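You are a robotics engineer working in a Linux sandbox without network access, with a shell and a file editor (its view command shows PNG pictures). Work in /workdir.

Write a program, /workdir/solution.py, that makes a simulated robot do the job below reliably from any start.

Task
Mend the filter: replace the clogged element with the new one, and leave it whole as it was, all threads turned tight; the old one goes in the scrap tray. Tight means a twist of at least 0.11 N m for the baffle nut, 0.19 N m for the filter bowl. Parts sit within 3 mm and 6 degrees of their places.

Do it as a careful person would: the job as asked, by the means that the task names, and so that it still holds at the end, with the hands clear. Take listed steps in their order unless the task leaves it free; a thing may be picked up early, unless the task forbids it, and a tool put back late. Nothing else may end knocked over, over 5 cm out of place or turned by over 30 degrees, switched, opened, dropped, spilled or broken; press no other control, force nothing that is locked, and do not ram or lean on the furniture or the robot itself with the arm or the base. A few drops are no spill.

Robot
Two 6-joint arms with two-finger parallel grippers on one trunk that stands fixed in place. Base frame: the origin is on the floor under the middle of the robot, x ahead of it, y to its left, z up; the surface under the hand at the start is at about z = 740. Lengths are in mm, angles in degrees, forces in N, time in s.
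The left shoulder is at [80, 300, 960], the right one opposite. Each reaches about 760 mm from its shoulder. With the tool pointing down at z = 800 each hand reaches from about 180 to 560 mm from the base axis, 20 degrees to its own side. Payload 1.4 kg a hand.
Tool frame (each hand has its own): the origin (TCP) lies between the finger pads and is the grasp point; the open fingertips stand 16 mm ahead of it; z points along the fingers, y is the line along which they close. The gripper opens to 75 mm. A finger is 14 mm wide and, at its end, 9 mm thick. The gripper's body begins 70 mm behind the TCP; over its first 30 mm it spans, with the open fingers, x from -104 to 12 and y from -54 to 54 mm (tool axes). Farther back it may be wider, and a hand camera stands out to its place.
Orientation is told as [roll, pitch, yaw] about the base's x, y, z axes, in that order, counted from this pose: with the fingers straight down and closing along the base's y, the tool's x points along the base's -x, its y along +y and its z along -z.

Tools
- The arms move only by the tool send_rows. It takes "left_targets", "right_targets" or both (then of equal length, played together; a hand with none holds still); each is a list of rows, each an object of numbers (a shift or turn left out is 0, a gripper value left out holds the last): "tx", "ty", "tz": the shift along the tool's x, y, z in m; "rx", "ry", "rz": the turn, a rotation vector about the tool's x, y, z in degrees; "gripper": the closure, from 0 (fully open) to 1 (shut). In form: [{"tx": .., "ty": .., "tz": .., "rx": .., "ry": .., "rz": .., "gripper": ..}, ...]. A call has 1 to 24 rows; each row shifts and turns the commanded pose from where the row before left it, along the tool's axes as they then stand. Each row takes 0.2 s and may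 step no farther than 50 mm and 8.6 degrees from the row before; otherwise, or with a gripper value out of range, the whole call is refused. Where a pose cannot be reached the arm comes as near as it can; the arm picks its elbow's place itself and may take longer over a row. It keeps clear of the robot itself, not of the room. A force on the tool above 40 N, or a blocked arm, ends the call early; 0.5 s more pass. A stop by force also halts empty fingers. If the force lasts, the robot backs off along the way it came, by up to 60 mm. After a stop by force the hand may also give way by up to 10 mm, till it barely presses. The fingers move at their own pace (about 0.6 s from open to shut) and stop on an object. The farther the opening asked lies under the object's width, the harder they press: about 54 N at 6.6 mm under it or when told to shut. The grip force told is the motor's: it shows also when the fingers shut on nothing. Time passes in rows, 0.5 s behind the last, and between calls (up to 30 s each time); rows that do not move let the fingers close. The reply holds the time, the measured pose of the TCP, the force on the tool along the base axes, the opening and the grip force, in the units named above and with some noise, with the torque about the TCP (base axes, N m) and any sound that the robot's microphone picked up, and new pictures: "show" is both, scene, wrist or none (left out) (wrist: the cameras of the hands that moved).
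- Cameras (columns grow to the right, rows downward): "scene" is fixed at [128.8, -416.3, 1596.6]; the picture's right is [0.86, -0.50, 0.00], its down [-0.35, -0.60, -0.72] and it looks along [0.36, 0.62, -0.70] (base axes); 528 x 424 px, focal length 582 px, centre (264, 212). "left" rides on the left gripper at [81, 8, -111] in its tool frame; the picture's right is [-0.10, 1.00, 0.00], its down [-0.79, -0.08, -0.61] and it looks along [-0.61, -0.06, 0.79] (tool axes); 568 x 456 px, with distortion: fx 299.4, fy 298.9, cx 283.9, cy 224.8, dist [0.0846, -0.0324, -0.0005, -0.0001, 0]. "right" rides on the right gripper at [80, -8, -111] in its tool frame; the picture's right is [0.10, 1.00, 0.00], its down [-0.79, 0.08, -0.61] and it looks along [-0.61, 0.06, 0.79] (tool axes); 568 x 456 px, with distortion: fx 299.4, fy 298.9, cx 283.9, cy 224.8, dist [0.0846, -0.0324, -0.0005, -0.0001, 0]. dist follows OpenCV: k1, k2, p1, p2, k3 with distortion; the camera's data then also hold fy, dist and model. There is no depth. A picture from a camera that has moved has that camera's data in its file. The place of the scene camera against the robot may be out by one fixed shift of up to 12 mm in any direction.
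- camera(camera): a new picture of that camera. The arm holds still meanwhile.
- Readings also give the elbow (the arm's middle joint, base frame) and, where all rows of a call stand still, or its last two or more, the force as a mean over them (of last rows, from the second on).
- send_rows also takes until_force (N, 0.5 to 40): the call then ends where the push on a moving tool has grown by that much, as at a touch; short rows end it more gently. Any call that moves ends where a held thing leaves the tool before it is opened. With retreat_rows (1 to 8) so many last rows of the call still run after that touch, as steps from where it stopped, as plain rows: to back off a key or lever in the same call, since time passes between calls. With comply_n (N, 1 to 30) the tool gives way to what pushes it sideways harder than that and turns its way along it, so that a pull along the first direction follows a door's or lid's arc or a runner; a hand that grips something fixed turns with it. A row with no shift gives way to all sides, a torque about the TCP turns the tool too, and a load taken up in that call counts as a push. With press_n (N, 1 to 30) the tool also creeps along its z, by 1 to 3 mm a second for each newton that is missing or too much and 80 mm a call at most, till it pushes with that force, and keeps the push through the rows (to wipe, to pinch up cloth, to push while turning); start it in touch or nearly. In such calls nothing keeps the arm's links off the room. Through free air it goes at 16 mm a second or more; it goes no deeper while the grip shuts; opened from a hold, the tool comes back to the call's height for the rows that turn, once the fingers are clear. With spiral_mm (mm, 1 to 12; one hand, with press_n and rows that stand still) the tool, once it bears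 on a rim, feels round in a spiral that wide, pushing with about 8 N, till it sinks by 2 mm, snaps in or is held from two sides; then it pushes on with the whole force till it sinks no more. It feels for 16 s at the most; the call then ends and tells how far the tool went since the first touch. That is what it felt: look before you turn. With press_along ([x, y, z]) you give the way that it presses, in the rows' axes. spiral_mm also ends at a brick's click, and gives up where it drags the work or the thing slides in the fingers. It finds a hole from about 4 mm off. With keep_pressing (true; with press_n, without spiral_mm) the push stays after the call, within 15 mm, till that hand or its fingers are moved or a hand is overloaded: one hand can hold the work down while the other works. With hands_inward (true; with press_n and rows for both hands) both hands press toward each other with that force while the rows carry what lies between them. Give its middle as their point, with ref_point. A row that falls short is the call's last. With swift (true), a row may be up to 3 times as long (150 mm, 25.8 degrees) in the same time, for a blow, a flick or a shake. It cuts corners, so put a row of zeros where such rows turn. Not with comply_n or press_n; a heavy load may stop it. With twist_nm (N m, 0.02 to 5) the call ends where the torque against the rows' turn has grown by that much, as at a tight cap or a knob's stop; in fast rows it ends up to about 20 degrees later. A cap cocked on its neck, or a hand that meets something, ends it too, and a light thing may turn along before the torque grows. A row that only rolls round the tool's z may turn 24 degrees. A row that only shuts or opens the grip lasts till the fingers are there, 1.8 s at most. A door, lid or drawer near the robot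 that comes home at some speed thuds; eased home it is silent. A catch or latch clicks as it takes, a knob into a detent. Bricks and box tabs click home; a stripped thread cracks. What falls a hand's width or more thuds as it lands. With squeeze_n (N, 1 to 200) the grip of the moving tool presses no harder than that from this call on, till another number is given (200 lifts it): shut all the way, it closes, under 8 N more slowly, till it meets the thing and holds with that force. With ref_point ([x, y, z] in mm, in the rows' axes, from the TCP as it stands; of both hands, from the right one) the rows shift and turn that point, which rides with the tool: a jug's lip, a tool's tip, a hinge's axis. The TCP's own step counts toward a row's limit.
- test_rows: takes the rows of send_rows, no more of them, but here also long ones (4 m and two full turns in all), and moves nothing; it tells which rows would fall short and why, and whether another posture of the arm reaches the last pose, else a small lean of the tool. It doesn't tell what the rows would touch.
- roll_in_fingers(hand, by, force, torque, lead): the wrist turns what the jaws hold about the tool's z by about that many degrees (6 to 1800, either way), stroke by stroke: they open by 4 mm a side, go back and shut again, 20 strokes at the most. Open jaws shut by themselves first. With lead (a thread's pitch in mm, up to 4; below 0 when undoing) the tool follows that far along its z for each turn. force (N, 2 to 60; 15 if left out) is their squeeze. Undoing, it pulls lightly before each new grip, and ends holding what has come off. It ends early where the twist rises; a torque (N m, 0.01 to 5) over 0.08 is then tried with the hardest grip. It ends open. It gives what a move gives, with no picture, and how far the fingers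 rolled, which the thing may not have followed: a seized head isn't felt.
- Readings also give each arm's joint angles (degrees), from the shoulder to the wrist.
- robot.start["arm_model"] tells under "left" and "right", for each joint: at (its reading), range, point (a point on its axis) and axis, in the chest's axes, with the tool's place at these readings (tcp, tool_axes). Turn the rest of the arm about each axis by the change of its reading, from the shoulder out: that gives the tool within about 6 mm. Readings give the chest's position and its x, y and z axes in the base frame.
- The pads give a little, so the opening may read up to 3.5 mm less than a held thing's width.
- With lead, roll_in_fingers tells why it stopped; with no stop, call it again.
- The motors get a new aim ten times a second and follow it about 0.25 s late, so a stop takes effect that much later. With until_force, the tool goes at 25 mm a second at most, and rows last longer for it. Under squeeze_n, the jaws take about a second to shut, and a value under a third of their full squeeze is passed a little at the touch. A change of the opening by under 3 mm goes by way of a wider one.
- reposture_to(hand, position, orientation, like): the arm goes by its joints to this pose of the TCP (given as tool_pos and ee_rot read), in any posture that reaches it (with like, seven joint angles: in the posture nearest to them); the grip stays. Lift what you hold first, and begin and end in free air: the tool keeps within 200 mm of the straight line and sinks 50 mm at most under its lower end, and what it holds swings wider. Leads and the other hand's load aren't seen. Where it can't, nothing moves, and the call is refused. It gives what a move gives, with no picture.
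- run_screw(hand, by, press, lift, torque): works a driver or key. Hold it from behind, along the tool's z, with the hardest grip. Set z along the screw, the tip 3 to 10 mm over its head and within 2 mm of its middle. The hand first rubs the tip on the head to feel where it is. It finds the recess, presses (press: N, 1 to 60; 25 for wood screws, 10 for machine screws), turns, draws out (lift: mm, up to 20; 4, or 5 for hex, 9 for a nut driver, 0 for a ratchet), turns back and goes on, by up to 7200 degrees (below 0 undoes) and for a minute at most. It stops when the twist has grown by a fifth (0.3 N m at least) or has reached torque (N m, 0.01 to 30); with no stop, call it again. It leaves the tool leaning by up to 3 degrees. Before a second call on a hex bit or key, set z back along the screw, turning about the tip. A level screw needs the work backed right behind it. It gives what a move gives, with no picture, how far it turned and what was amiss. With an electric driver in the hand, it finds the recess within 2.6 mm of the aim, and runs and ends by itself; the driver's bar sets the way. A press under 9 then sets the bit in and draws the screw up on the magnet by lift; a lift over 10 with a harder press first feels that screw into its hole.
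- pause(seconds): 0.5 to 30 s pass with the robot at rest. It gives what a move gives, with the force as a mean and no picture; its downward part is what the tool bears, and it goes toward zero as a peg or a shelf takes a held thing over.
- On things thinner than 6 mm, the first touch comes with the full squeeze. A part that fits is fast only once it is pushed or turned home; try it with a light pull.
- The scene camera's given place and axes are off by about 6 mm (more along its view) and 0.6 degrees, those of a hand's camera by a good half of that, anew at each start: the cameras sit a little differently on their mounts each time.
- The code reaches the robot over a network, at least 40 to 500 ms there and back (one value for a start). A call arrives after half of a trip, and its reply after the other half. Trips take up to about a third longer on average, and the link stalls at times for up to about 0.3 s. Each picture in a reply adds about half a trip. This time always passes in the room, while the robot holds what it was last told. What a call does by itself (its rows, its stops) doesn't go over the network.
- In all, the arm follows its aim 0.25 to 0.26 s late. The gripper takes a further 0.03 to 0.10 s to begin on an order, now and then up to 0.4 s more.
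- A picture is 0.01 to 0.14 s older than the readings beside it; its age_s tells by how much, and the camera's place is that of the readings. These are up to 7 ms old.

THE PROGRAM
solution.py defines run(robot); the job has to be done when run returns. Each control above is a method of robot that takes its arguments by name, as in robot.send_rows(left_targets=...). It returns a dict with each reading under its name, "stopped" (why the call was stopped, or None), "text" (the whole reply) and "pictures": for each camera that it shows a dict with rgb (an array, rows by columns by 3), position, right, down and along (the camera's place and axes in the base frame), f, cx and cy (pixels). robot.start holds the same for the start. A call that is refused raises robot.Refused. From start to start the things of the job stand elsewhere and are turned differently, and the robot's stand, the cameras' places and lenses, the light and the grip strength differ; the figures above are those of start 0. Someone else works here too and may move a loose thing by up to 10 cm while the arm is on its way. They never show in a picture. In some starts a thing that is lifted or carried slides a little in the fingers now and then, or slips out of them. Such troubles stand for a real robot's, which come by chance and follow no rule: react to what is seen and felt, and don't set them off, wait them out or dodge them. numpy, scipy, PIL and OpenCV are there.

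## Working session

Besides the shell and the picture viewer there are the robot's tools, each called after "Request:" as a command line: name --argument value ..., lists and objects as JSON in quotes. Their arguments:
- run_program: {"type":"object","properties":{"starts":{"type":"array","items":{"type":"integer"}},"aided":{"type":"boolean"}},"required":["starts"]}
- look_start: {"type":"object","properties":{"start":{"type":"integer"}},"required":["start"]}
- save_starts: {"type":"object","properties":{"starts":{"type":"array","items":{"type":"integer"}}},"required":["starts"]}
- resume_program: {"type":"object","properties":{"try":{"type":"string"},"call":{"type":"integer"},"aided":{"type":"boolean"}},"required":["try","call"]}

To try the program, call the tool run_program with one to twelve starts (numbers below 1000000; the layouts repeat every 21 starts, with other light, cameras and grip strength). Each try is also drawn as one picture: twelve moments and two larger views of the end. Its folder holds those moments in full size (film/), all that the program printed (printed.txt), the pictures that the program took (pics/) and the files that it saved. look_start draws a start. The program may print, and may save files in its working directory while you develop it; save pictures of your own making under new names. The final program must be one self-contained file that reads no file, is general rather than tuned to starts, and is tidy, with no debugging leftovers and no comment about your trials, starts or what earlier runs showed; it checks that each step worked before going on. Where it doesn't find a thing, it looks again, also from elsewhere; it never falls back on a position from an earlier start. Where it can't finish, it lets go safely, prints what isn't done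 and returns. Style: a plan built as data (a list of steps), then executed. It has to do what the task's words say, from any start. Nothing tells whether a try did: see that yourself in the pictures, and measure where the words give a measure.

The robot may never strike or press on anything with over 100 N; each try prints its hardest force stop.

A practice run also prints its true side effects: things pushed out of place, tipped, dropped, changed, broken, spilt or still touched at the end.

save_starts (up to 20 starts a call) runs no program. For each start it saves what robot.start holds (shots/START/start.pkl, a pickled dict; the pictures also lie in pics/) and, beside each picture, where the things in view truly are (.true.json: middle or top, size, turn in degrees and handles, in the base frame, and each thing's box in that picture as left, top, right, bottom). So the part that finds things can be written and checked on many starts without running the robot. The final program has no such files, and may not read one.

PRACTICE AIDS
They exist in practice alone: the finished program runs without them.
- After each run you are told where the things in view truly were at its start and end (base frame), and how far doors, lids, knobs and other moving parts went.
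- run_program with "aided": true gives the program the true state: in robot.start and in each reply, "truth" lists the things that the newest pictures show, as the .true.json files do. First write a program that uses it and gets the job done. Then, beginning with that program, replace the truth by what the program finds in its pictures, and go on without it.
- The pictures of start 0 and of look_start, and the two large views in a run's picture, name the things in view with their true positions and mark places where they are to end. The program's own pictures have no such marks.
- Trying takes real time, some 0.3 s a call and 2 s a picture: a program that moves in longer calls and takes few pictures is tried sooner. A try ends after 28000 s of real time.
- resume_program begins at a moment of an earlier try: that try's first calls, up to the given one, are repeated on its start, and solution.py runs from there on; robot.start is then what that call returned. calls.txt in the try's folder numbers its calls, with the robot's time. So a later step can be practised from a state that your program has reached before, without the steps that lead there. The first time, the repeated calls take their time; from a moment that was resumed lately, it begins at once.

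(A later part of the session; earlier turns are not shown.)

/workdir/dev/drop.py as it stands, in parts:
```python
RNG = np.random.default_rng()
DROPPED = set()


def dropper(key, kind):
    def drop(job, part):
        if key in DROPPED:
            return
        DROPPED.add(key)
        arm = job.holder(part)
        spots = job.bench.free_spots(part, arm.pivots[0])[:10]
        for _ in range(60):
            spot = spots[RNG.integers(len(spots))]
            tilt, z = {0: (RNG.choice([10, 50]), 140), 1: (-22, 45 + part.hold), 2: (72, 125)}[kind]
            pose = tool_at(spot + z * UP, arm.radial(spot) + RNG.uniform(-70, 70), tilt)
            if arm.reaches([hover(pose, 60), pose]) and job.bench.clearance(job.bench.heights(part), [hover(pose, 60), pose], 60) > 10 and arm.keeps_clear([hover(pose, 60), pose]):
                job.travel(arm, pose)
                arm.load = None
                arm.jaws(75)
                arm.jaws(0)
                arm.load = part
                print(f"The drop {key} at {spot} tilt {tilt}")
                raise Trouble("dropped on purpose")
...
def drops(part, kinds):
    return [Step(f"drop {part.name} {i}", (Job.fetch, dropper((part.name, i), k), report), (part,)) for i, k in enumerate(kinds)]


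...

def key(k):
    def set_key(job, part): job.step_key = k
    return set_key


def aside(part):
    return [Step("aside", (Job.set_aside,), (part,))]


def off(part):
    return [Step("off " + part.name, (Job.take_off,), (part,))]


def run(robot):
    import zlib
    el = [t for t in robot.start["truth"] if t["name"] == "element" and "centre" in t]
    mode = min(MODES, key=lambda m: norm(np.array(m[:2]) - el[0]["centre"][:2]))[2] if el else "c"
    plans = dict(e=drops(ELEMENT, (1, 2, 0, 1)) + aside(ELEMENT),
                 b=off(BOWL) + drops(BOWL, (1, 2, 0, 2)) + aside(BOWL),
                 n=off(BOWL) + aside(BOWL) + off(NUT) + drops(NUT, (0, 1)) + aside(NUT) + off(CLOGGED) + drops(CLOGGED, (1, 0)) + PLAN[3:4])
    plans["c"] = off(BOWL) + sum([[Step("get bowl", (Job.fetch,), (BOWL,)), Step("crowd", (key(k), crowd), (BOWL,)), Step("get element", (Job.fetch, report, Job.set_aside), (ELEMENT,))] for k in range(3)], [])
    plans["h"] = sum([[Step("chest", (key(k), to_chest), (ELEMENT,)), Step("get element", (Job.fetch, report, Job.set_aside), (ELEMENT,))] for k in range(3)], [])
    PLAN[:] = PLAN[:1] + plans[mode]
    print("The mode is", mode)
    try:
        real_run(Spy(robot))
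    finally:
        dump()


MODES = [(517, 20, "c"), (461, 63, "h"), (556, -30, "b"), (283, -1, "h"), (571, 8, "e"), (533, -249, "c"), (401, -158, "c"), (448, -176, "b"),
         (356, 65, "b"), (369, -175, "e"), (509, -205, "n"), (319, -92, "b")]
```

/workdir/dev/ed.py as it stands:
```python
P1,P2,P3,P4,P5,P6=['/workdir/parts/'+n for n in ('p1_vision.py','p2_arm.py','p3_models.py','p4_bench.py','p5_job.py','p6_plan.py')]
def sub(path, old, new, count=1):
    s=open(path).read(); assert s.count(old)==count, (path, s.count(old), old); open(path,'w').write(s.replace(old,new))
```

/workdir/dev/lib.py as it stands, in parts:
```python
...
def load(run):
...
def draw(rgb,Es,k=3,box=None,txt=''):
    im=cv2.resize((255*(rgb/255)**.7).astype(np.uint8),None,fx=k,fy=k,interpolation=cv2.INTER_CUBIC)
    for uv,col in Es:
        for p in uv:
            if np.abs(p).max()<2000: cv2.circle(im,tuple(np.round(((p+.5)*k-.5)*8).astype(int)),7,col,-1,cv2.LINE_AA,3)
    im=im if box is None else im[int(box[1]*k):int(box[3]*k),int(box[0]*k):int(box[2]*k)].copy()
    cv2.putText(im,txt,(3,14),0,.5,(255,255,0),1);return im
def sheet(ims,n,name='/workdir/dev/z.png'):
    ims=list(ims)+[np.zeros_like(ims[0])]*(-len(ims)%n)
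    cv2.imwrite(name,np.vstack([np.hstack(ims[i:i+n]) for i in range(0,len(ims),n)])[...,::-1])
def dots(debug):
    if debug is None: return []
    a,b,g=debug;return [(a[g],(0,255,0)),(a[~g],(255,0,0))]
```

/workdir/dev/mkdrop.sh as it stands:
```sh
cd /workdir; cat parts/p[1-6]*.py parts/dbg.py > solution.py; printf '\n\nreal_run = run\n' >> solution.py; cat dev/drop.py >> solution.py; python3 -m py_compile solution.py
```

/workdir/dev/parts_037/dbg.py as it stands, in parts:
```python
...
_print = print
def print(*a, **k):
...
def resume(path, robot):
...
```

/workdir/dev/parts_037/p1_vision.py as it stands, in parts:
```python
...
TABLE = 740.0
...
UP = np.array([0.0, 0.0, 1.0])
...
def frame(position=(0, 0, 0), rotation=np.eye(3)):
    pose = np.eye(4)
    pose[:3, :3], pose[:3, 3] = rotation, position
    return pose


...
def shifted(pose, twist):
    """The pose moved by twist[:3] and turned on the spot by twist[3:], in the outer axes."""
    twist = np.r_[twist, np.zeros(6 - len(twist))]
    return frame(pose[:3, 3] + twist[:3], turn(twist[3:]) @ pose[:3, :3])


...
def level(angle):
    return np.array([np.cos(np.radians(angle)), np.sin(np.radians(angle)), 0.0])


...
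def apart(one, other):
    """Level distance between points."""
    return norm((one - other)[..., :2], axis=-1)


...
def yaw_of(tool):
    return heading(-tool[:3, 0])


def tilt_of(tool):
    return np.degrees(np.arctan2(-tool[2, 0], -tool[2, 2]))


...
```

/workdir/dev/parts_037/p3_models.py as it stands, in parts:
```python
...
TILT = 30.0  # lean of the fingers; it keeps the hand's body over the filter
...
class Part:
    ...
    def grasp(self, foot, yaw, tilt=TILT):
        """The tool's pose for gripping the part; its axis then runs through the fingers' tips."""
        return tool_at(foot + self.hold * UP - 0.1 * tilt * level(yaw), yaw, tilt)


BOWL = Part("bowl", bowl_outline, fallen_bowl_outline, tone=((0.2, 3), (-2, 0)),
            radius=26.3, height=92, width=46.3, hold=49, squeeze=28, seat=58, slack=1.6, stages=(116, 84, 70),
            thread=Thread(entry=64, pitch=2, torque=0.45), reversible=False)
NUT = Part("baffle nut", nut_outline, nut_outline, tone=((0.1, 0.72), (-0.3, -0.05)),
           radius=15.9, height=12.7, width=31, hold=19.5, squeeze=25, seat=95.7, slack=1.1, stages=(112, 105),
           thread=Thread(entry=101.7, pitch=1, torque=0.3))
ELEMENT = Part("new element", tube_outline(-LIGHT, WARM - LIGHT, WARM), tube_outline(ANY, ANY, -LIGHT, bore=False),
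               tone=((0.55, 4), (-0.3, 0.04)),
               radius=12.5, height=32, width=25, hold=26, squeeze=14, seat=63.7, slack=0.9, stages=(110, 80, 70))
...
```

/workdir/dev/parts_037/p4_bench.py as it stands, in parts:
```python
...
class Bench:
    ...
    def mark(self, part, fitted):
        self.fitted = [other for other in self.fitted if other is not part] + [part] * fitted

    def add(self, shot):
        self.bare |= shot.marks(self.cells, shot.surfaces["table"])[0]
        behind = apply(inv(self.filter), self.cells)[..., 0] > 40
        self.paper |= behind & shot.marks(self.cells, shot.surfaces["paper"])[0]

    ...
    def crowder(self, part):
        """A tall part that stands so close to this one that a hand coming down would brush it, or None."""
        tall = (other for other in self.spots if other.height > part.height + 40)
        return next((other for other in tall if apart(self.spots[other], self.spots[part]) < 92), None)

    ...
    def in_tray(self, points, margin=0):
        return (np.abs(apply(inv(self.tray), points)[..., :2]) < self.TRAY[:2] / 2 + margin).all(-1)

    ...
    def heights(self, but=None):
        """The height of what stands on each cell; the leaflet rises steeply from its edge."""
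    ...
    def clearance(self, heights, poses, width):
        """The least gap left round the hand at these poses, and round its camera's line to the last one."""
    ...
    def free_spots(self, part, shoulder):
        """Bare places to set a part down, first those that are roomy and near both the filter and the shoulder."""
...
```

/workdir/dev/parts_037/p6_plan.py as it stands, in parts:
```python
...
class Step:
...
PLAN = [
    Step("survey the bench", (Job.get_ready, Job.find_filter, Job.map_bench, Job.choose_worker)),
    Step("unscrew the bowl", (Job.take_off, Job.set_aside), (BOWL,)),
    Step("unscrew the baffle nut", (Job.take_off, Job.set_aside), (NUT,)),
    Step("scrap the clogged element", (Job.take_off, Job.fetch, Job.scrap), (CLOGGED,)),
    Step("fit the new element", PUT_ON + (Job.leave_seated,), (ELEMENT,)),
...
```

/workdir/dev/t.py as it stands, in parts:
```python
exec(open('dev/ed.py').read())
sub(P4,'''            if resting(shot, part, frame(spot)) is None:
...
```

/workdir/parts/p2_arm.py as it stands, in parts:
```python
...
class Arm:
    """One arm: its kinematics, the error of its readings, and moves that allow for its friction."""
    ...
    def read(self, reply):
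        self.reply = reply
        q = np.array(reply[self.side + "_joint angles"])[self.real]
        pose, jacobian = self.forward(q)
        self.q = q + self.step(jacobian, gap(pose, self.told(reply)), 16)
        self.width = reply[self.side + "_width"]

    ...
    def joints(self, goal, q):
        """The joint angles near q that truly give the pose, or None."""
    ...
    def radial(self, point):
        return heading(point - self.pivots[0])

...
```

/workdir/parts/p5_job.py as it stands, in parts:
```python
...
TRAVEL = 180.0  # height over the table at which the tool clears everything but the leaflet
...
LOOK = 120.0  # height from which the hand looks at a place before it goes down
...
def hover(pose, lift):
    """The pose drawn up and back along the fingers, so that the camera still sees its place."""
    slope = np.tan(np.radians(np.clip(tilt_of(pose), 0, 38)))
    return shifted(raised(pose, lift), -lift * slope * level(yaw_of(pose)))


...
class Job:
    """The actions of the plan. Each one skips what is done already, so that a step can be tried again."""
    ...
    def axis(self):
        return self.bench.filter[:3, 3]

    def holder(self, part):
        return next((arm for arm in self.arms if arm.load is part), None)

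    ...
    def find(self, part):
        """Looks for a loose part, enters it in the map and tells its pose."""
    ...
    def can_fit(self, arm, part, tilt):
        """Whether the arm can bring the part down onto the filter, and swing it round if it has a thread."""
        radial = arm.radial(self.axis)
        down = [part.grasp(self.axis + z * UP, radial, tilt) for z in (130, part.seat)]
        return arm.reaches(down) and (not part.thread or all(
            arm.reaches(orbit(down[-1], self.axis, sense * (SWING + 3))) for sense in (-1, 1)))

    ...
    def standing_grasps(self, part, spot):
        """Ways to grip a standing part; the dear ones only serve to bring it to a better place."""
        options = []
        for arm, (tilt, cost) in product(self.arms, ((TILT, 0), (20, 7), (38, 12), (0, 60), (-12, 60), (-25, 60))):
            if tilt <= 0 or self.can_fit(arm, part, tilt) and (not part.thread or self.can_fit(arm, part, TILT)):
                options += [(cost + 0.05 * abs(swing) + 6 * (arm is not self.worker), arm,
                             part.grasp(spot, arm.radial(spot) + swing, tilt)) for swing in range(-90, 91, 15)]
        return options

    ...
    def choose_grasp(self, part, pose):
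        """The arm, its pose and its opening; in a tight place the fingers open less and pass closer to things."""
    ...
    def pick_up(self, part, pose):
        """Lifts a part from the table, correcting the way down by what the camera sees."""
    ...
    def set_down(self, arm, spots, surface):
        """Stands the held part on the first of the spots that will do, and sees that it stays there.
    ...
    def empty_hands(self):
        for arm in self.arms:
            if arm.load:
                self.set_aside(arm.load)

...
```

```bash
cd /workdir && cat > dev/cov2.py <<'EOF'
src=open('/workdir/dev/cov.py').read().split("if __name__")[0]
exec(src)
seen={}
for d in sorted(glob.glob('/workdir/runs/03[14]_start*')+glob.glob('/workdir/runs/028_start*')):
    n=int(d.split('start')[-1])%21
    if os.path.exists(d+'/cp_4_fetch.pkl'):
        try:
            job=resume(d.split('/')[-1]+'/cp_4_fetch.pkl',None)
            seen[n]=(d.split('/')[-1],job)
        except Exception as e: pass
for n,(r,job) in sorted(seen.items()):
    _print(n,r,job.axis[:2].round(),{p.name:s[:2].round() for p,s in job.bench.spots.items()})
EOF
python3 dev/cov2.py; grep -h "truly" -r runs/036_start106/*.txt | head -2 | cut -c1-300
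```

```text
0 034_start42 [501. 118.] {'new element': array([519.,  18.]), 'bowl': array([378.,   1.]), 'baffle nut': array([388., 155.]), 'clogged element': array([534., 319.])}
1 031_start22 [438. -58.] {'new element': array([462.,  60.]), 'bowl': array([ 347., -203.]), 'baffle nut': array([348.,  20.]), 'clogged element': array([602.,  56.])}
2 031_start23 [502. 117.] {'new element': array([555., -35.]), 'bowl': array([371.,   3.]), 'baffle nut': array([387., 147.]), 'clogged element': array([537., 311.])}
3 034_start45 [437. -56.] {'new element': array([280.,  -7.]), 'bowl': array([463., 123.]), 'baffle nut': array([375.,  44.]), 'clogged element': array([601.,  75.])}
4 034_start46 [500. 117.] {'new element': array([572.,   5.]), 'bowl': array([376.,  -4.]), 'baffle nut': array([386., 155.]), 'clogged element': array([535., 313.])}
5 028_start26 [506.  26.] {'new element': array([ 559., -240.]), 'bowl': array([390., 168.]), 'baffle nut': array([383.,  21.])}
6 031_start27 [436. -74.] {'new element': array([ 398., -177.]), 'bowl': array([461., 100.]), 'baffle nut': array([349.,   4.]), 'clogged element': array([601.,  36.])}
7 031_start28 [501.  72.] {'new element': array([ 456., -176.]), 'bowl': array([386., -49.]), 'baffle nut': array([391., 108.]), 'clogged element': array([532., 277.])}
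8 034_start29 [429. -70.] {'new element': array([351.,  52.]), 'bowl': array([480., 126.]), 'baffle nut': array([ 353., -186.]), 'clogged element': array([595.,  44.])}
9 031_start30 [438. -57.] {'new element': array([ 374., -181.]), 'bowl': array([469., 126.]), 'baffle nut': array([351.,  21.]), 'clogged element': array([597.,  71.])}
10 031_start31 [437. -55.] {'new element': array([ 520., -200.]), 'bowl': array([445., 119.]), 'baffle nut': array([350.,  21.]), 'clogged element': array([592.,  73.])}
11 034_start53 [436. -56.] {'new element': array([318., -97.]), 'bowl': array([460., 120.]), 'baffle nut': array([361.,  37.]), 'clogged element': array([604.,  76.])}
12 031_start33 [441. -58.] {'new element': array([ 340., -114.]), 'bowl': array([460., 116.]), 'baffle nut': array([357.,  23.]), 'clogged element': array([610.,  70.])}
13 031_start34 [499.  19.] {'new element': array([ 449., -237.]), 'bowl': array([377., 153.]), 'baffle nut': array([381.,   8.]), 'clogged element': array([534., 221.])}
14 031_start35 [499.  14.] {'new element': array([ 533., -190.]), 'bowl': array([380., 148.]), 'baffle nut': array([382.,   4.]), 'clogged element': array([535., 221.])}
15 034_start36 [429. -62.] {'new element': array([ 309., -110.]), 'bowl': array([452., 105.]), 'baffle nut': array([345.,  23.]), 'clogged element': array([600.,  55.])}
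16 034_start37 [433. -59.] {'new element': array([ 500., -109.]), 'bowl': array([434., 111.]), 'baffle nut': array([349.,  23.]), 'clogged element': array([605.,  60.])}
17 034_start38 [497.  66.] {'new element': array([400.,  44.]), 'bowl': array([404., 217.]), 'baffle nut': array([366., -99.]), 'clogged element': array([536., 262.])}
18 034_start39 [438. -60.] {'new element': array([ 470., -121.]), 'bowl': array([469., 112.]), 'baffle nut': array([349.,  17.]), 'clogged element': array([610.,  63.])}
19 034_start40 [437. -62.] {'new element': array([404.,  24.]), 'bowl': array([493., 135.]), 'baffle nut': array([ 351., -167.]), 'clogged element': array([606.,  46.])}
20 034_start41 [497.  15.] {'new element': array([ 485., -193.]), 'bowl': array([383., 154.]), 'baffle nut': array([369.,   8.]), 'clogged element': array([537., 218.])}
```

```bash
cd /workdir && cat > dev/cov2.py <<'EOF'
src=open('/workdir/dev/cov.py').read().split("if __name__")[0]
exec(src)
seen={}
for d in sorted(glob.glob('/workdir/runs/03[14]_start*')+glob.glob('/workdir/runs/028_start*')):
    n=int(d.split('start')[-1])%21
    if os.path.exists(d+'/cp_4_fetch.pkl'):
        seen[n]=d.split('/')[-1]
for n,r in sorted(seen.items())[int(sys.argv[1])::2]:
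    rng=np.random.default_rng(n)
    for part,count in ((ELEMENT,10),(NUT,4),(BOWL,3)):
        for k in range(count):
            job=resume(r+'/cp_4_fetch.pkl',None);b=job.bench
            if part is not ELEMENT: b.spots.pop(ELEMENT); b.mark(ELEMENT,True)
            if part is BOWL: b.spots.pop(NUT)
            H=b.heights(part);occupied=b.cells[(H>0)|b.in_tray(b.cells)]
            for _ in range(50):
                spot=b.spots[part]+rng.uniform(50,100)*level(rng.uniform(0,360));spot[2]=TABLE
                d=apart(spot,occupied).min()-part.radius
                if d>4 and (apart(b.cells,spot)<8).any(): break
            b.spots[part]=spot
            c=b.crowder(part)
            if c: del b.spots[c]
            t=time.time()
            try:
                arm,g,o=job.choose_grasp(part,frame(spot)); res=0 if o==part.opening else 1 if o==part.width+16 else 2
            except Trouble: res=3
            _print(n,r,part.name.replace(' ','_'),np.round(spot[:2]),'gap',round(d),'res',res,'%.0fs'%(time.time()-t),flush=True)
EOF
export OMP_NUM_THREADS=1 OPENBLAS_NUM_THREADS=1
python3 dev/cov2.py 0 > /tmp/c1.txt 2>&1 &
python3 dev/cov2.py 1 > /tmp/c2.txt 2>&1; wait; cat /tmp/c1.txt /tmp/c2.txt | awk '{print $3,$(NF-1)}' | sort | uniq -c; grep -h "res 3" /tmp/c1.txt /tmp/c2.txt
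```

```text
      2                                                          ^^^^^^^^^^^
      2              ~~~~~~~~~~~~~~~~^^^^^^^^^^^^^^^^^^
      2 + in
      4 baffle_nut 0
      3 bowl 0
      2 if else
      6 line in
      8 new_element 0
      1 new_element 1
      1 new_element 3
      2 object attribute
      2 recent call
      2 self.best_pose(part, *
0 034_start42 new_element [558.  95.] gap 6 res 3 12s
```

```bash
cd /workdir && tail -12 /tmp/c1.txt
```

```text
0 034_start42 bowl [435. -46.] gap 84 res 0 2s
0 034_start42 bowl [317.  77.] gap 121 res 0 3s
Traceback (most recent call last):
  File "/workdir/dev/cov2.py", line 25, in <module>
    arm,g,o=job.choose_grasp(part,frame(spot)); res=0 if o==part.opening else 1 if o==part.width+16 else 2
            ~~~~~~~~~~~~~~~~^^^^^^^^^^^^^^^^^^
  File "/workdir/parts/p5_job.py", line 227, in choose_grasp
    choice = self.best_pose(part, options, opening - 2 * closer)
  File "/workdir/parts/p5_job.py", line 86, in best_pose
    if arm.keeps_clear(path + [shifted(pose, [-8, -20 * arm.outward, 0]) for pose in path]):
                                                        ^^^^^^^^^^^
AttributeError: 'Arm' object has no attribute 'outward'
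```

```bash
cd /workdir && sed -i 's/^seen={}/seen={};Arm.outward=1/' dev/cov2.py
export OMP_NUM_THREADS=1 OPENBLAS_NUM_THREADS=1
python3 dev/cov2.py 0 > /tmp/c1.txt 2>&1 &
python3 dev/cov2.py 1 > /tmp/c2.txt 2>&1; wait; cat /tmp/c1.txt /tmp/c2.txt | awk '{print $3,$(NF-1)}' | sort | uniq -c; grep -h "res 3" /tmp/c1.txt /tmp/c2.txt
```

```text
Still running in the background as job /tmp/bash_jobs.1000/b223122233e0 (pid 3373).
```

```bash
cat /tmp/bash_jobs.1000/b223122233e0/stdout
```

```text
     84 baffle_nut 0
     63 bowl 0
    203 new_element 0
      1 new_element 1
      6 new_element 3
0 034_start42 new_element [558.  95.] gap 6 res 3 14s
2 031_start23 new_element [631.  15.] gap 86 res 3 19s
4 034_start46 new_element [659.  53.] gap 44 res 3 18s
4 034_start46 new_element [661. -38.] gap 32 res 3 15s
4 034_start46 new_element [652. -25.] gap 44 res 3 19s
10 031_start31 new_element [ 604. -237.] gap 14 res 3 17s
```

```bash
cd /workdir && python3 - <<'EOF'
exec(open('dev/ed.py').read())
sub(P5,'''        for arm, (tilt, cost) in product(self.arms, ((TILT, 0), (20, 7), (38, 12), (0, 60), (-12, 60), (-25, 60))):
            if tilt <= 0 or self.can_fit(arm, part, tilt) and (not part.thread or self.can_fit(arm, part, TILT)):
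                options += [(cost + 0.05 * abs(swing) + 6 * (arm is not self.worker), arm,
                             part.grasp(spot, arm.radial(spot) + swing, tilt)) for swing in range(-90, 91, 15)]
''','''        cheap, dear = {TILT: 0, 20: 7, 38: 12}, (48, 0, -12, -25)
        for arm, tilt in product(self.arms, (*cheap, *dear)):
            if tilt in dear or self.can_fit(arm, part, tilt) and (not part.thread or self.can_fit(arm, part, TILT)):
                options += [(cheap.get(tilt, 60) + 0.05 * abs(swing) + 6 * (arm is not self.worker), arm,
                             part.grasp(spot, arm.radial(spot) + swing, tilt)) for swing in range(-90, 91, 15)]
''')
EOF
cat > dev/o5.py <<'EOF'
src=open('/workdir/dev/cov.py').read().split("if __name__")[0]
exec(src)
Arm.outward=1
for r,xy in (('034_start42',(558,95)),('031_start23',(631,15)),('034_start46',(659,53)),('034_start46',(661,-38)),('034_start46',(652,-25)),('031_start31',(604,-237))):
    job=resume(r+'/cp_4_fetch.pkl',None);b=job.bench
    spot=np.array([*xy,TABLE]);b.spots[ELEMENT]=spot
    H=b.heights(ELEMENT)
    try:
        arm,g,o=job.choose_grasp(ELEMENT,frame(spot));_print(r,xy,arm.side,o,round(tilt_of(g)),round(yaw_of(g)))
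    except Trouble:
        _print(r,xy,'none')
        for cost,arm,g in job.standing_grasps(ELEMENT,spot):
            poses=[hover(g,l) for l in (LOOK,45,0)]
            room=b.clearance(H,poses,41)
            path=[hover(g,TRAVEL-ELEMENT.hold)]+poses+[shifted(g,30*UP)]
            if room>-3 and arm.joints(g,arm.zero) is not None: _print('    ',arm.side,round(tilt_of(g)),round(yaw_of(g)),'room',round(room),[arm.joints(p,arm.zero) is not None for p in path])
EOF
OMP_NUM_THREADS=1 python3 dev/o5.py
```

```text
034_start42 (558, 95) none
     left 20 -22 room -3 [True, True, True, True, True]
031_start23 (631, 15) left 54 48 3
034_start46 (659, 53) none
     left 48 -52 room 0 [True, True, True, True, True]
     left 48 8 room 1 [True, True, True, True, True]
034_start46 (661, -38) right 54 48 24
034_start46 (652, -25) left 54 48 -14
031_start31 (604, -237) right 54 48 -8
```

```bash
cd /workdir && python3 - <<'EOF'
s=open('dev/drop.py').read()
s=s.replace('''        spots = job.bench.free_spots(part, arm.pivots[0])[:10]
''','''        spots = job.bench.free_spots(part, arm.pivots[0])[:10]
        if NEAR_TRAY:
            b = job.bench
            spots = b.cells[b.in_tray(b.cells, 75) & ~b.in_tray(b.cells, 45) & b.bare & (apart(b.cells, job.axis) > 130) & (b.cells[..., 1] < 290) & (b.cells[..., 0] < b.tray[0, 3] - 30)]
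''')
s=s.replace('DROPPED = set()\n','DROPPED = set()\nNEAR_TRAY = []\n')
s=s.replace('''def key(k):''','''def to_far(job, part):
    if ("far", job.step_key) in DROPPED: return
    DROPPED.add(("far", job.step_key))
    job.empty_hands()
    pose = job.find(part)
    job.standing_grasps = lambda part, spot: [o for o in Job.standing_grasps(job, part, spot) if tilt_of(o[2]) > 45]
    try:
        job.pick_up(part, pose)
    finally:
        del job.standing_grasps
    arm = job.holder(part)
    spots = [np.array([x, RNG.uniform(-30, 20), TABLE]) for x in np.arange(655, 600, -5)]
    print("The far spot:", job.set_down(arm, spots, "table"), job.bench.spots.get(part))


def key(k):''')
s=s.replace('''    PLAN[:] = PLAN''','''    plans["f"] = sum([[Step("far", (key(k), to_far), (ELEMENT,)), Step("get element", (Job.fetch, report, Job.set_aside), (ELEMENT,))] for k in range(2)], [])
    plans["t"] = off(BOWL) + drops(BOWL, (1, 1, 1)) + aside(BOWL)
    plans["u"] = drops(ELEMENT, (1, 1, 1, 1)) + aside(ELEMENT)
    if mode in "tu": NEAR_TRAY.append(1)
    PLAN[:] = PLAN''')
s=s[:s.index('MODES = [')]+'''MODES = [(517, 20, "f"), (461, 63, "t"), (556, -30, "t"), (283, -1, "u"), (571, 8, "f"), (533, -249, "t"), (401, -158, "t"), (448, -176, "t"),
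         (356, 65, "b"), (369, -175, "e"), (509, -205, "n"), (319, -92, "b")]
'''
open('dev/drop.py','w').write(s)
EOF
sh dev/mkdrop.sh
```

```text
(no output)
```

Request:
run_program --starts '[63,64,65,66,67,68,69,70]' --aided true

```text
start 63: the program ran to its end; ended at 176 s after 70 calls; force stops 0; side effects: none; picture: runs/039_start63/film.png
truly, at the start (base frame, mm): element middle [517.0, 20.0, 756.0], turned -23.0 degrees; baffle nut middle [498.0, 120.0, 842.0], turned -90.0 degrees; filter bowl middle [498.0, 120.0, 844.0], turned -90.0 degrees; clogged element middle [498.0, 120.0, 820.0], turned -90.0 degrees; scrap tray top [528.0, 320.0, 744.0], turned -90.0 degrees; scrap tray middle [528.0, 320.0, 757.0], turned -90.0 degrees; feed cylinder middle [498.0, -533.0, 754.0], turned -90.0 degrees; leaflet middle [718.0, 111.0, 873.0], turned -91.0 degrees; light sensor middle [652.0, -555.0, 761.0], turned -90.0 degrees; pusher middle [588.0, -597.0, 752.0], turned -90.0 degrees
truly, at the end (base frame, mm): element middle [491.0, 40.0, 753.0], turned 52.0 degrees; baffle nut middle [498.0, 120.0, 842.0], turned -90.0 degrees; filter bowl middle [498.0, 120.0, 844.0], turned -90.0 degrees; clogged element middle [498.0, 120.0, 820.0], turned -90.0 degrees; scrap tray top [528.0, 320.0, 744.0], turned -90.0 degrees; scrap tray middle [528.0, 320.0, 757.0], turned -90.0 degrees; feed cylinder middle [498.0, -533.0, 754.0], turned -90.0 degrees
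The mode is f
Trouble at 'far': the left arm stopped: stopped in row 8 (left hand): the held thing left the tool; the commanded pose is now the measured one.
Trouble at 'get element': no hand can get at the new element.
Trouble at 'get element': no hand can get at the new element.
Trouble at 'get element': no hand can get at the new element.
Trouble at 'get element': no hand can get at the new element.
Trouble at 'get element': no hand can get at the new element.
Trouble at 'get element': no hand can get at the new element.
Not done: get element; far; get element.

start 64: the program ran to its end; ended at 214 s after 76 calls; force stops 0; side effects: none; picture: runs/039_start64/film.png
truly, at the start (base frame, mm): element middle [461.0, 63.0, 756.0], turned -168.0 degrees; baffle nut middle [437.0, -55.0, 842.0], turned -135.0 degrees; filter bowl middle [437.0, -55.0, 844.0], turned -135.0 degrees; clogged element middle [437.0, -55.0, 820.0], turned -135.0 degrees; scrap tray top [600.0, 65.0, 744.0], turned -135.0 degrees; leaflet middle [625.0, -158.0, 873.0], turned -133.0 degrees; scrap tray middle [600.0, 65.0, 757.0], turned -135.0 degrees
truly, at the end (base frame, mm): element middle [461.0, 63.0, 756.0], turned -168.0 degrees; baffle nut middle [437.0, -55.0, 842.0], turned -135.0 degrees; filter bowl middle [343.0, -195.0, 786.0], turned -138.0 degrees; clogged element middle [437.0, -55.0, 820.0], turned -135.0 degrees; scrap tray top [600.0, 65.0, 744.0], turned -135.0 degrees; leaflet middle [625.0, -158.0, 873.0], turned -133.0 degrees; light sensor middle [115.0, -595.0, 761.0], turned -135.0 degrees; scrap tray middle [600.0, 65.0, 757.0], turned -135.0 degrees
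The mode is t
The bowl is back in the hand: (array([-4.39,  0.13, 49.85]), 29)
The bowl is back in the hand: (array([-4.39,  0.13, 49.85]), 29)
The bowl is back in the hand: (array([-4.39,  0.13, 49.85]), 29)
The filter is mended.

start 65: the program ran to its end; ended at 832 s after 323 calls; force stops 0; side effects: none; picture: runs/039_start65/film.png
truly, at the start (base frame, mm): element middle [556.0, -30.0, 756.0], turned -156.0 degrees; baffle nut middle [498.0, 120.0, 842.0], turned -90.0 degrees; filter bowl middle [498.0, 120.0, 844.0], turned -90.0 degrees; clogged element middle [498.0, 120.0, 820.0], turned -90.0 degrees; scrap tray top [528.0, 320.0, 744.0], turned -90.0 degrees; scrap tray middle [528.0, 320.0, 757.0], turned -90.0 degrees; feed cylinder middle [498.0, -533.0, 754.0], turned -90.0 degrees; light sensor middle [652.0, -555.0, 761.0], turned -90.0 degrees; pusher middle [588.0, -597.0, 752.0], turned -90.0 degrees
truly, at the end (base frame, mm): element middle [556.0, -30.0, 756.0], turned -156.0 degrees; baffle nut middle [498.0, 120.0, 842.0], turned -90.0 degrees; filter bowl middle [373.0, 4.0, 786.0], turned -141.0 degrees; clogged element middle [498.0, 120.0, 820.0], turned -90.0 degrees; scrap tray middle [528.0, 320.0, 757.0], turned -90.0 degrees; feed cylinder middle [498.0, -533.0, 754.0], turned -90.0 degrees
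The mode is t
Trouble at 'off bowl': the left arm stopped: stopped in row 12 (left hand): the held thing left the tool; the commanded pose is now the measured one.
The drop ('bowl', 0) at [420. 260. 740.] tilt -22
Trouble at 'drop bowl 0': dropped on purpose.
Trouble at 'drop bowl 0': the bowl doesn't stand where it was put.
The bowl is back in the hand: (array([ 1.96, -0.31, 48.46]), 26)
The drop ('bowl', 1) at [415. 260. 740.] tilt -22
Trouble at 'drop bowl 1': dropped on purpose.
Trouble at 'drop bowl 1': the bowl doesn't stand where it was put.
The bowl is back in the hand: (array([-0.78, -0.07, 49.35]), 28)
The drop ('bowl', 2) at [410. 240. 740.] tilt -22
Trouble at 'drop bowl 2': dropped on purpose.
Trouble at 'drop bowl 2': the bowl doesn't stand where it was put.
The bowl is back in the hand: (array([-0.86, -0.08, 49.13]), 28)
The filter is mended.

start 66: the program ran to its end; ended at 359 s after 161 calls; force stops 0; side effects: none; picture: runs/039_start66/film.png
truly, at the start (base frame, mm): element middle [283.0, -1.0, 756.0], turned -79.0 degrees; baffle nut middle [437.0, -55.0, 842.0], turned -135.0 degrees; filter bowl middle [437.0, -55.0, 844.0], turned -135.0 degrees; scrap tray top [600.0, 65.0, 744.0], turned -135.0 degrees; leaflet middle [600.0, -344.0, 873.0], turned -143.0 degrees; scrap tray middle [600.0, 65.0, 757.0], turned -135.0 degrees
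truly, at the end (base frame, mm): element middle [332.0, 99.0, 753.0], turned 32.0 degrees; baffle nut middle [437.0, -55.0, 842.0], turned -135.0 degrees; filter bowl middle [437.0, -55.0, 844.0], turned -135.0 degrees; clogged element middle [437.0, -55.0, 820.0], turned -135.0 degrees; scrap tray top [600.0, 65.0, 744.0], turned -135.0 degrees; leaflet middle [600.0, -344.0, 873.0], turned -143.0 degrees; scrap tray middle [600.0, 65.0, 757.0], turned -135.0 degrees
The mode is u
The new element is back in the hand: (array([-2.76,  0.05, 26.2 ]), 30)
The new element is back in the hand: (array([-2.76,  0.05, 26.2 ]), 30)
The drop ('new element', 2) at [440.  85. 740.] tilt -22
Trouble at 'drop new element 2': dropped on purpose.
Trouble at 'drop new element 2': the fingers missed the new element.
Trouble at 'drop new element 2': the fingers missed the new element.
Trouble at 'drop new element 2': the fingers missed the new element.
The new element is back in the hand: (array([-2.15, -0.01, 28.04]), 30)
The new element is back in the hand: (array([-2.15, -0.01, 28.04]), 30)
Trouble at 'aside': the left arm stopped: stopped in row 6 (left hand): the held thing left the tool; the commanded pose is now the measured one.
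The filter is mended.

start 67: the program ran to its end; ended at 382 s after 170 calls; force stops 0; side effects: none; picture: runs/039_start67/film.png
truly, at the start (base frame, mm): element middle [571.0, 8.0, 756.0], turned 30.0 degrees; baffle nut middle [498.0, 120.0, 842.0], turned -90.0 degrees; filter bowl middle [498.0, 120.0, 844.0], turned -90.0 degrees; clogged element middle [498.0, 120.0, 820.0], turned -90.0 degrees; scrap tray top [528.0, 320.0, 744.0], turned -90.0 degrees; scrap tray middle [528.0, 320.0, 757.0], turned -90.0 degrees; feed cylinder middle [498.0, -533.0, 754.0], turned -90.0 degrees; light sensor middle [652.0, -555.0, 761.0], turned -90.0 degrees; pusher middle [588.0, -597.0, 752.0], turned -90.0 degrees
truly, at the end (base frame, mm): element middle [378.0, 78.0, 756.0], turned 10.0 degrees; baffle nut middle [498.0, 120.0, 842.0], turned -90.0 degrees; filter bowl middle [498.0, 120.0, 844.0], turned -90.0 degrees; clogged element middle [498.0, 120.0, 820.0], turned -90.0 degrees; scrap tray top [528.0, 320.0, 744.0], turned -90.0 degrees; scrap tray middle [528.0, 320.0, 757.0], turned -90.0 degrees; feed cylinder middle [498.0, -533.0, 754.0], turned -90.0 degrees; leaflet middle [789.0, 52.0, 873.0], turned -90.0 degrees
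The mode is f
The far spot: True [653.81  10.52 739.98]
The new element is back in the hand: (array([-1.87, -0.01, 27.21]), 30)
The far spot: True [658.15 -18.18 741.03]
The new element is back in the hand: (array([-4.04,  0.02, 27.41]), 29)
The filter is mended.

start 68: the program crashed; ended at 444 s after 171 calls; force stops 0; side effects: none; picture: runs/039_start68/film.png
truly, at the start (base frame, mm): element middle [533.0, -249.0, 756.0], turned -97.0 degrees; baffle nut middle [498.0, 20.0, 842.0], turned -90.0 degrees; filter bowl middle [498.0, 20.0, 844.0], turned -90.0 degrees; clogged element middle [498.0, 20.0, 820.0], turned -90.0 degrees; scrap tray top [528.0, 220.0, 744.0], turned -90.0 degrees; scrap tray middle [528.0, 220.0, 757.0], turned -90.0 degrees; feed cylinder middle [498.0, -633.0, 754.0], turned -90.0 degrees; light sensor middle [652.0, -590.0, 761.0], turned -90.0 degrees
truly, at the end (base frame, mm): element middle [533.0, -249.0, 756.0], turned -97.0 degrees; baffle nut middle [498.0, 20.0, 842.0], turned -90.0 degrees; filter bowl middle [395.0, 152.0, 786.0], turned -110.0 degrees; clogged element middle [498.0, 20.0, 820.0], turned -90.0 degrees; scrap tray middle [530.0, 220.0, 757.0], turned -90.0 degrees; leaflet middle [795.0, -73.0, 873.0], turned -92.0 degrees
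The mode is t
The drop ('bowl', 0) at [415. 235. 740.] tilt -22
Trouble at 'drop bowl 0': dropped on purpose.
Trouble at 'drop bowl 0': a pose is out of the left arm's reach.
Trouble at 'drop bowl 0': the bowl doesn't stand where it was put.
The bowl is back in the hand: (array([-1.19,  0.04, 49.96]), 28)
Trouble at 'drop bowl 1': the left arm stopped: stopped in row 8 (left hand): the held thing left the tool; the commanded pose is now the measured one.
The bowl is back in the hand: None
Traceback (most recent call last):
  File "solution.py", line 1890, in run
    real_run(Spy(robot))
    ~~~~~~~~^^^^^^^^^^^^
  File "solution.py", line 1648, in run
    if not carry_out(job, step):
           ~~~~~~~~~^^^^^^^^^^^
  File "solution.py", line 1638, in carry_out
    action(job, *step.parts)
    ~~~~~~^^^^^^^^^^^^^^^^^^
  File "solution.py", line 1793, in drop
    spots = job.bench.free_spots(part, arm.pivots[0])[:10]
                                       ^^^^^^^^^^
AttributeError: 'NoneType' object has no attribute 'pivots'

start 69: the program ran to its end; ended at 308 s after 115 calls; force stops 0; side effects: none; picture: runs/039_start69/film.png
truly, at the start (base frame, mm): element middle [401.0, -158.0, 756.0], turned 10.0 degrees; baffle nut middle [437.0, -55.0, 842.0], turned -135.0 degrees; filter bowl middle [437.0, -55.0, 844.0], turned -135.0 degrees; clogged element middle [437.0, -55.0, 820.0], turned -135.0 degrees; scrap tray top [600.0, 65.0, 744.0], turned -135.0 degrees; leaflet middle [566.0, -350.0, 873.0], turned -134.0 degrees; scrap tray middle [600.0, 65.0, 757.0], turned -135.0 degrees
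truly, at the end (base frame, mm): element middle [401.0, -158.0, 756.0], turned 10.0 degrees; baffle nut middle [437.0, -55.0, 842.0], turned -135.0 degrees; filter bowl middle [485.0, 61.0, 765.0], turned 174.0 degrees; clogged element middle [437.0, -55.0, 820.0], turned -135.0 degrees; scrap tray top [596.0, 64.0, 744.0], turned -135.0 degrees; leaflet middle [566.0, -350.0, 873.0], turned -134.0 degrees
The mode is t
The drop ('bowl', 0) at [460.  85. 740.] tilt -22
Trouble at 'drop bowl 0': dropped on purpose.
Trouble at 'drop bowl 0': the fingers missed the bowl.
Trouble at 'drop bowl 0': no hand can get at the bowl.
Trouble at 'drop bowl 0': no hand can get at the bowl.
Trouble at 'drop bowl 0': no hand can get at the bowl.
Trouble at 'drop bowl 0': no hand can get at the bowl.
Not done: drop bowl 0; drop bowl 1; drop bowl 2; aside.

start 70: the program ran to its end; ended at 882 s after 366 calls; force stops 0; side effects: none; picture: runs/039_start70/film.png
truly, at the start (base frame, mm): element middle [448.0, -176.0, 756.0], turned -10.0 degrees; baffle nut middle [498.0, 70.0, 842.0], turned -90.0 degrees; filter bowl middle [498.0, 70.0, 844.0], turned -90.0 degrees; clogged element middle [498.0, 70.0, 820.0], turned -90.0 degrees; scrap tray top [528.0, 270.0, 744.0], turned -90.0 degrees; scrap tray middle [528.0, 270.0, 757.0], turned -90.0 degrees; feed cylinder middle [498.0, -583.0, 754.0], turned -90.0 degrees; light sensor middle [652.0, -605.0, 761.0], turned -90.0 degrees; pusher middle [588.0, -647.0, 752.0], turned -90.0 degrees
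truly, at the end (base frame, mm): element middle [448.0, -176.0, 756.0], turned -10.0 degrees; baffle nut middle [498.0, 70.0, 842.0], turned -90.0 degrees; filter bowl middle [383.0, 209.0, 786.0], turned 48.0 degrees; clogged element middle [498.0, 70.0, 820.0], turned -90.0 degrees; scrap tray top [535.0, 270.0, 744.0], turned -87.0 degrees; scrap tray middle [535.0, 270.0, 757.0], turned -87.0 degrees; feed cylinder middle [498.0, -583.0, 754.0], turned -90.0 degrees
The mode is t
The drop ('bowl', 0) at [415. 230. 740.] tilt -22
Trouble at 'drop bowl 0': dropped on purpose.
The bowl is back in the hand: (array([-0.33,  0.05, 49.66]), 27)
The drop ('bowl', 1) at [405. 260. 740.] tilt -22
Trouble at 'drop bowl 1': dropped on purpose.
Trouble at 'drop bowl 1': the bowl doesn't stand where it was put.
Trouble at 'drop bowl 1': a pose is out of the left arm's reach.
Trouble at 'drop bowl 1': the bowl doesn't stand where it was put.
The bowl is back in the hand: (array([-0.54, -0.06, 49.77]), 27)
The drop ('bowl', 2) at [425. 265. 740.] tilt -22
Trouble at 'drop bowl 2': dropped on purpose.
Trouble at 'drop bowl 2': the bowl doesn't stand where it was put.
Trouble at 'drop bowl 2': a pose is out of the left arm's reach.
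Trouble at 'drop bowl 2': the bowl doesn't stand where it was put.
The bowl is back in the hand: (array([-1.23, -0.14, 50.82]), 27)
The filter is mended.
```

```bash
cd /workdir && grep -n "Trouble at 'drop bowl 1'" runs/039_start68/debug.txt; tail -22 runs/039_start68/debug.txt | cut -c1-220; echo; grep -n "found\|best_pose\|Trouble" runs/039_start63/debug.txt | cut -c1-200;  grep -n "found\|best_pose\|Trouble" runs/039_start69/debug.txt | cut -c1-200; grep -n "found\|best_pose\|Trouble" runs/039_start66/debug.txt | cut -c1-200
```

```text
285:Trouble at 'drop bowl 1': the left arm stopped: stopped in row 8 (left hand): the held thing left the tool; the commanded pose is now the measured one.
CHECKPOINT 3_fetch call 164
===== drop bowl 1 3_drop t = 433.3 wall 18:41:18 cpu 124 MB 140
CHECKPOINT 3_drop call 164
    every row is in reach
  166 t=436.4 l p=[395.56 149.26 934.15] lead=[  9.62  49.38 -44.61  40.27  15.64 -22.68] F=[1.2, -0.2, 0.2] T=[-0.04, -0.06, 0.0] w=12.2 g=0.0 stopped in row 8 (left hand): the held thing left the tool; the commanded po
Trouble at 'drop bowl 1': the left arm stopped: stopped in row 8 (left hand): the held thing left the tool; the commanded pose is now the measured one.
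  168 t=438.9 l p=[403.03 146.11 940.12] lead=[ 0.08 -0.02 -0.02  0.01  0.09  0.08] F=[0.5, -0.2, 0.6] T=[0.01, -0.01, 0.0] w=0.0 g=0.0  
  169 t=440.6 l p=[403.07 146.24 940.05] lead=[ 0.04 -0.01 -0.    0.    0.02 -0.02] F=[0.3, -0.6, 0.1] T=[-0.01, -0.01, -0.01] w=54.4 g=0.1  
  170 t=443.5 l p=[466.87  50.33 921.84] lead=[ 0.17  0.83 -0.8   0.59  0.61  0.48] F=[-2.7, 0.7, -0.5] T=[-0.03, -0.05, 0.0] w=74.4 g=0.0  
  fit#43 locate x=[2.7  3.78 0.33 0.56 0.18 0.16] share=0.95 n=79 merit=0.89
  fit#43 near x=[-2.33  0.31 -2.26  0.69  0.7  -0.  ] share=0.55 n=31 merit=0.37
===== drop bowl 1 3_fetch t = 443.5 wall 18:41:32 cpu 124 MB 140
CHECKPOINT 3_fetch_171 call 171
===== drop bowl 1 3_drop t = 443.5 wall 18:41:32 cpu 124 MB 140
CHECKPOINT 3_drop_171 call 171
===== drop bowl 1 3_report t = 443.5 wall 18:41:32 cpu 124 MB 140
CHECKPOINT 3_report call 171
The bowl is back in the hand: None
===== drop bowl 2 4_fetch t = 443.5 wall 18:41:32 cpu 124 MB 140
CHECKPOINT 4_fetch call 171
===== drop bowl 2 4_drop t = 443.5 wall 18:41:32 cpu 124 MB 140
CHECKPOINT 4_drop call 171

63:    found new element at [519.46  17.65 739.71] axis [0. 0. 1.]
65:    best_pose left merit 57.8 at [514.79  16.53 765.71] yaw 13 tilt 48
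78:    best_pose left merit -2.2 at [611.63 -29.94 767.12] yaw -1 tilt 47
80:Trouble at 'far': the left arm stopped: stopped in row 8 (left hand): the held thing left the tool; the commanded pose is now the measured one.
91:    found new element at [495.96  37.6  737.02] axis [-0.77  0.63  0.  ]
105:    found new element at [495.9   37.44 737.69] axis [-0.77  0.64  0.  ]
106:Trouble at 'get element': no hand can get at the new element.
119:    found new element at [496.29  37.6  737.15] axis [-0.77  0.63  0.  ]
120:Trouble at 'get element': no hand can get at the new element.
130:    found new element at [496.78  37.18 736.32] axis [-0.77  0.64  0.  ]
131:Trouble at 'get element': no hand can get at the new element.
141:    found new element at [496.06  37.63 737.08] axis [-0.77  0.64  0.  ]
142:Trouble at 'get element': no hand can get at the new element.
156:    found new element at [495.16  38.24 736.92] axis [ 0.77 -0.63  0.  ]
157:Trouble at 'get element': no hand can get at the new element.
169:    found new element at [496.16  37.51 737.05] axis [-0.77  0.64  0.  ]
170:Trouble at 'get element': no hand can get at the new element.
116:Trouble at 'drop bowl 0': dropped on purpose.
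133:    found bowl at [468.72  53.63 739.61] axis [-0.15 -0.99  0.  ]
149:    found bowl at [469.13  52.97 738.35] axis [-0.16 -0.99  0.  ]
151:    best_pose left merit 307.2 at [467.24  41.13 771.41] yaw -99 tilt 15
161:Trouble at 'drop bowl 0': the fingers missed the bowl.
180:    found bowl at [481.    51.39 738.91] axis [-0.21 -0.98  0.  ]
196:    found bowl at [481.8   51.05 737.76] axis [-0.21 -0.98  0.  ]
197:Trouble at 'drop bowl 0': no hand can get at the bowl.
213:    found bowl at [485.9  51.  735.2] axis [-0.16 -0.99  0.  ]
214:Trouble at 'drop bowl 0': no hand can get at the bowl.
230:    found bowl at [482.    51.31 738.03] axis [-0.2  -0.98  0.  ]
231:Trouble at 'drop bowl 0': no hand can get at the bowl.
247:    found bowl at [482.03  51.26 737.99] axis [-0.2  -0.98  0.  ]
248:Trouble at 'drop bowl 0': no hand can get at the bowl.
54:    found new element at [280.2   -8.52 739.21] axis [0. 0. 1.]
56:    best_pose left merit -24.2 at [279.14  -5.71 765.21] yaw -69 tilt 30
91:Trouble at 'drop new element 2': dropped on purpose.
105:    found new element at [451.18  93.61 737.92] axis [0.82 0.57 0.  ]
118:    found new element at [451.17  93.49 737.56] axis [0.82 0.57 0.  ]
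120:    best_pose left merit 138.3 at [447.89  91.19 755.8 ] yaw -145 tilt -35
130:Trouble at 'drop new element 2': the fingers missed the new element.
150:    found new element at [450.14  94.92 737.94] axis [0.82 0.57 0.  ]
164:    found new element at [450.02  94.94 737.64] axis [0.82 0.57 0.  ]
166:    best_pose left merit 138.2 at [446.72  92.66 755.87] yaw -145 tilt -35
176:Trouble at 'drop new element 2': the fingers missed the new element.
195:    found new element at [450.5   95.06 737.14] axis [0.82 0.57 0.  ]
211:    found new element at [450.02  95.19 737.61] axis [0.81 0.59 0.  ]
213:    best_pose left merit 138.1 at [446.78  92.82 755.84] yaw -144 tilt -35
223:Trouble at 'drop new element 2': the fingers missed the new element.
242:    found new element at [450.22  95.28 737.34] axis [0.83 0.56 0.  ]
257:    found new element at [450.32  95.26 736.95] axis [0.83 0.56 0.  ]
260:    best_pose right merit 177.1 at [446.99  93.02 755.19] yaw 34 tilt 35
273:    best_pose right merit -7.5 at [356.39  38.75 764.89] yaw 139 tilt -35
288:    found new element at [353.97  27.03 739.98] axis [0. 0. 1.]
291:    best_pose left merit -25.0 at [351.77  29.07 765.98] yaw -43 tilt 30
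318:    best_pose left merit -25.0 at [363.33  46.36 768.04] yaw -40 tilt 30
324:Trouble at 'aside': the left arm stopped: stopped in row 6 (left hand): the held thing left the tool; the commanded pose is now the measured one.
345:    found new element at [ 492.97 -329.35  740.59] axis [0.8 0.6 0. ]
```

```bash
cd /workdir && sed -n 119,131p runs/039_start66/debug.txt | cut -c1-220; sed -n 150,162p runs/039_start69/debug.txt | cut -c1-220; cat > dev/sv.py <<'EOF'
"""sv.py run idx... : sheet of shots with their best fit"""
exec(open('/workdir/dev/lib.py').read())
d=load(sys.argv[1]);ims=[]
for i in map(int,sys.argv[2:]):
    r=d['shots'][i];f=[x for x in r['fits'] if x[0]=='near' and x[2] is not None]
    ims.append(draw(r['shot']['rgb'],dots(max(f,key=lambda x:x[3])[2]) if f else [],1.1,txt=f"#{i} {r['pose'][:3,3].round()}"))
sheet(ims,2)
EOF
python3 dev/sv.py 039_start68 43; cp dev/z.png dev/y.png
```

```text
    every row is in reach
    best_pose left merit 138.3 at [447.89  91.19 755.8 ] yaw -145 tilt -35
  49 t=105.5 l p=[444.97  92.84 872.81] lead=[ 0.33 -1.47  0.7  -1.14  1.08  0.31] F=[1.3, -2.0, -0.3] T=[0.0, 0.04, -0.01] w=54.2 g=0.1  
  50 t=106.4 l p=[447.22  92.11 874.08] lead=[ 0.32 -1.32  0.63 -0.54  0.82  0.31] F=[2.1, -0.5, 0.2] T=[0.01, 0.04, 0.02] w=54.2 g=0.0  
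  51 t=107.2 l p=[447.22  92.69 873.23] lead=[ 0.06 -0.1  -0.02 -0.   -0.01  0.01] F=[-0.3, -0.8, -0.2] T=[0.04, 0.01, -0.02] w=54.2 g=0.2  
  fit#15 near x=[ 3.07  1.03  0.21  0.06 -0.08  1.45] share=1.00 n=36 merit=0.92
  53 t=110.2 l p=[448.32  92.93 795.02] lead=[ 0.07  1.18  0.88 -1.28  0.73  0.27] F=[0.0, -0.1, 0.7] T=[0.0, 0.05, -0.05] w=54.2 g=0.1  
  fit#16 near x=[-5.02 -1.59  1.78  0.65 -0.88 -0.01] share=1.00 n=36 merit=0.96
  55 t=112.7 l p=[448.44  99.29 780.11] lead=[ 1.4   4.52  0.12 -2.89  1.01  0.79] F=[-1.5, 2.5, 1.9] T=[0.11, 0.11, -0.04] w=54.2 g=0.1  ['the left forearm leant on something, up to 23 N']
  fit#17 near x=[-1.31 -1.51 -1.04  1.24 -1.69 -0.41] share=1.00 n=36 merit=0.92
  57 t=117.5 l p=[450.42  98.11 784.29] lead=[ 0.03  0.56 -0.02  0.2  -0.09  0.1 ] F=[0.6, -0.8, -0.1] T=[0.01, -0.01, 0.01] w=1.1 g=0.0  ['the left forearm leant on something, up to 24 N']
Trouble at 'drop new element 2': the fingers missed the new element.
  59 t=120.0 l p=[450.58  98.02 784.42] lead=[0.01 0.01 0.01 0.02 0.   0.01] F=[0.5, -0.4, -0.4] T=[-0.02, -0.03, 0.01] w=1.1 g=0.0  
    every row is in reach
    best_pose left merit 307.2 at [467.24  41.13 771.41] yaw -99 tilt 15
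  79 t=208.0 l p=[472.88  77.34 888.78] lead=[ 0.53  1.3   0.2  -0.24 -0.88 -0.16] F=[-0.1, -0.8, 0.6] T=[0.03, 0.03, 0.02] w=61.7 g=0.1  
  80 t=208.8 l p=[473.17  78.05 887.99] lead=[ 0.08 -0.15  0.08 -0.1  -0.01  0.17] F=[0.0, 0.1, -0.5] T=[0.01, -0.01, -0.01] w=61.7 g=0.0  
  fit#16 near x=[ 0.77  6.13  3.92  6.8  -1.01  1.6 ] share=0.94 n=47 merit=0.76
  82 t=210.9 l p=[471.4   68.73 852.24] lead=[ 0.3   1.69  0.07 -0.3  -0.91  0.34] F=[0.2, -0.7, 1.1] T=[0.01, 0.01, -0.03] w=61.7 g=0.0  
  fit#17 near x=[-1.46  0.28  0.49  7.85 -1.04 -0.04] share=0.94 n=47 merit=0.80
  84 t=214.5 l p=[468.9   51.34 788.79] lead=[ 0.55  2.35  1.   -1.95 -0.34  0.31] F=[-1.9, 1.5, 5.0] T=[0.03, -0.13, 0.03] w=61.7 g=0.1  
  fit#18 near x=[-1.53 -0.13 -2.02  7.08 -0.94 -0.01] share=0.86 n=43 merit=0.76
  86 t=215.8 l p=[469.48  51.34 787.35] lead=[ 0.06  3.75  0.46 -3.42 -1.9  -0.19] F=[-5.8, 2.1, 10.0] T=[0.04, -0.34, 0.05] w=61.3 g=0.0  
  87 t=219.4 l p=[479.56  47.97 803.19] lead=[ 0.17  1.56  0.73  0.38 -0.29 -0.01] F=[-1.1, 1.1, 4.1] T=[0.01, 0.0, 0.03] w=0.3 g=22.4  
Trouble at 'drop bowl 0': the fingers missed the bowl.
  89 t=221.7 l p=[480.05  47.78 804.52] lead=[-0.01  0.11  0.12 -0.11 -0.06 -0.07] F=[0.5, 0.4, 2.3] T=[0.02, 0.0, 0.02] w=0.3 g=21.9  
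```

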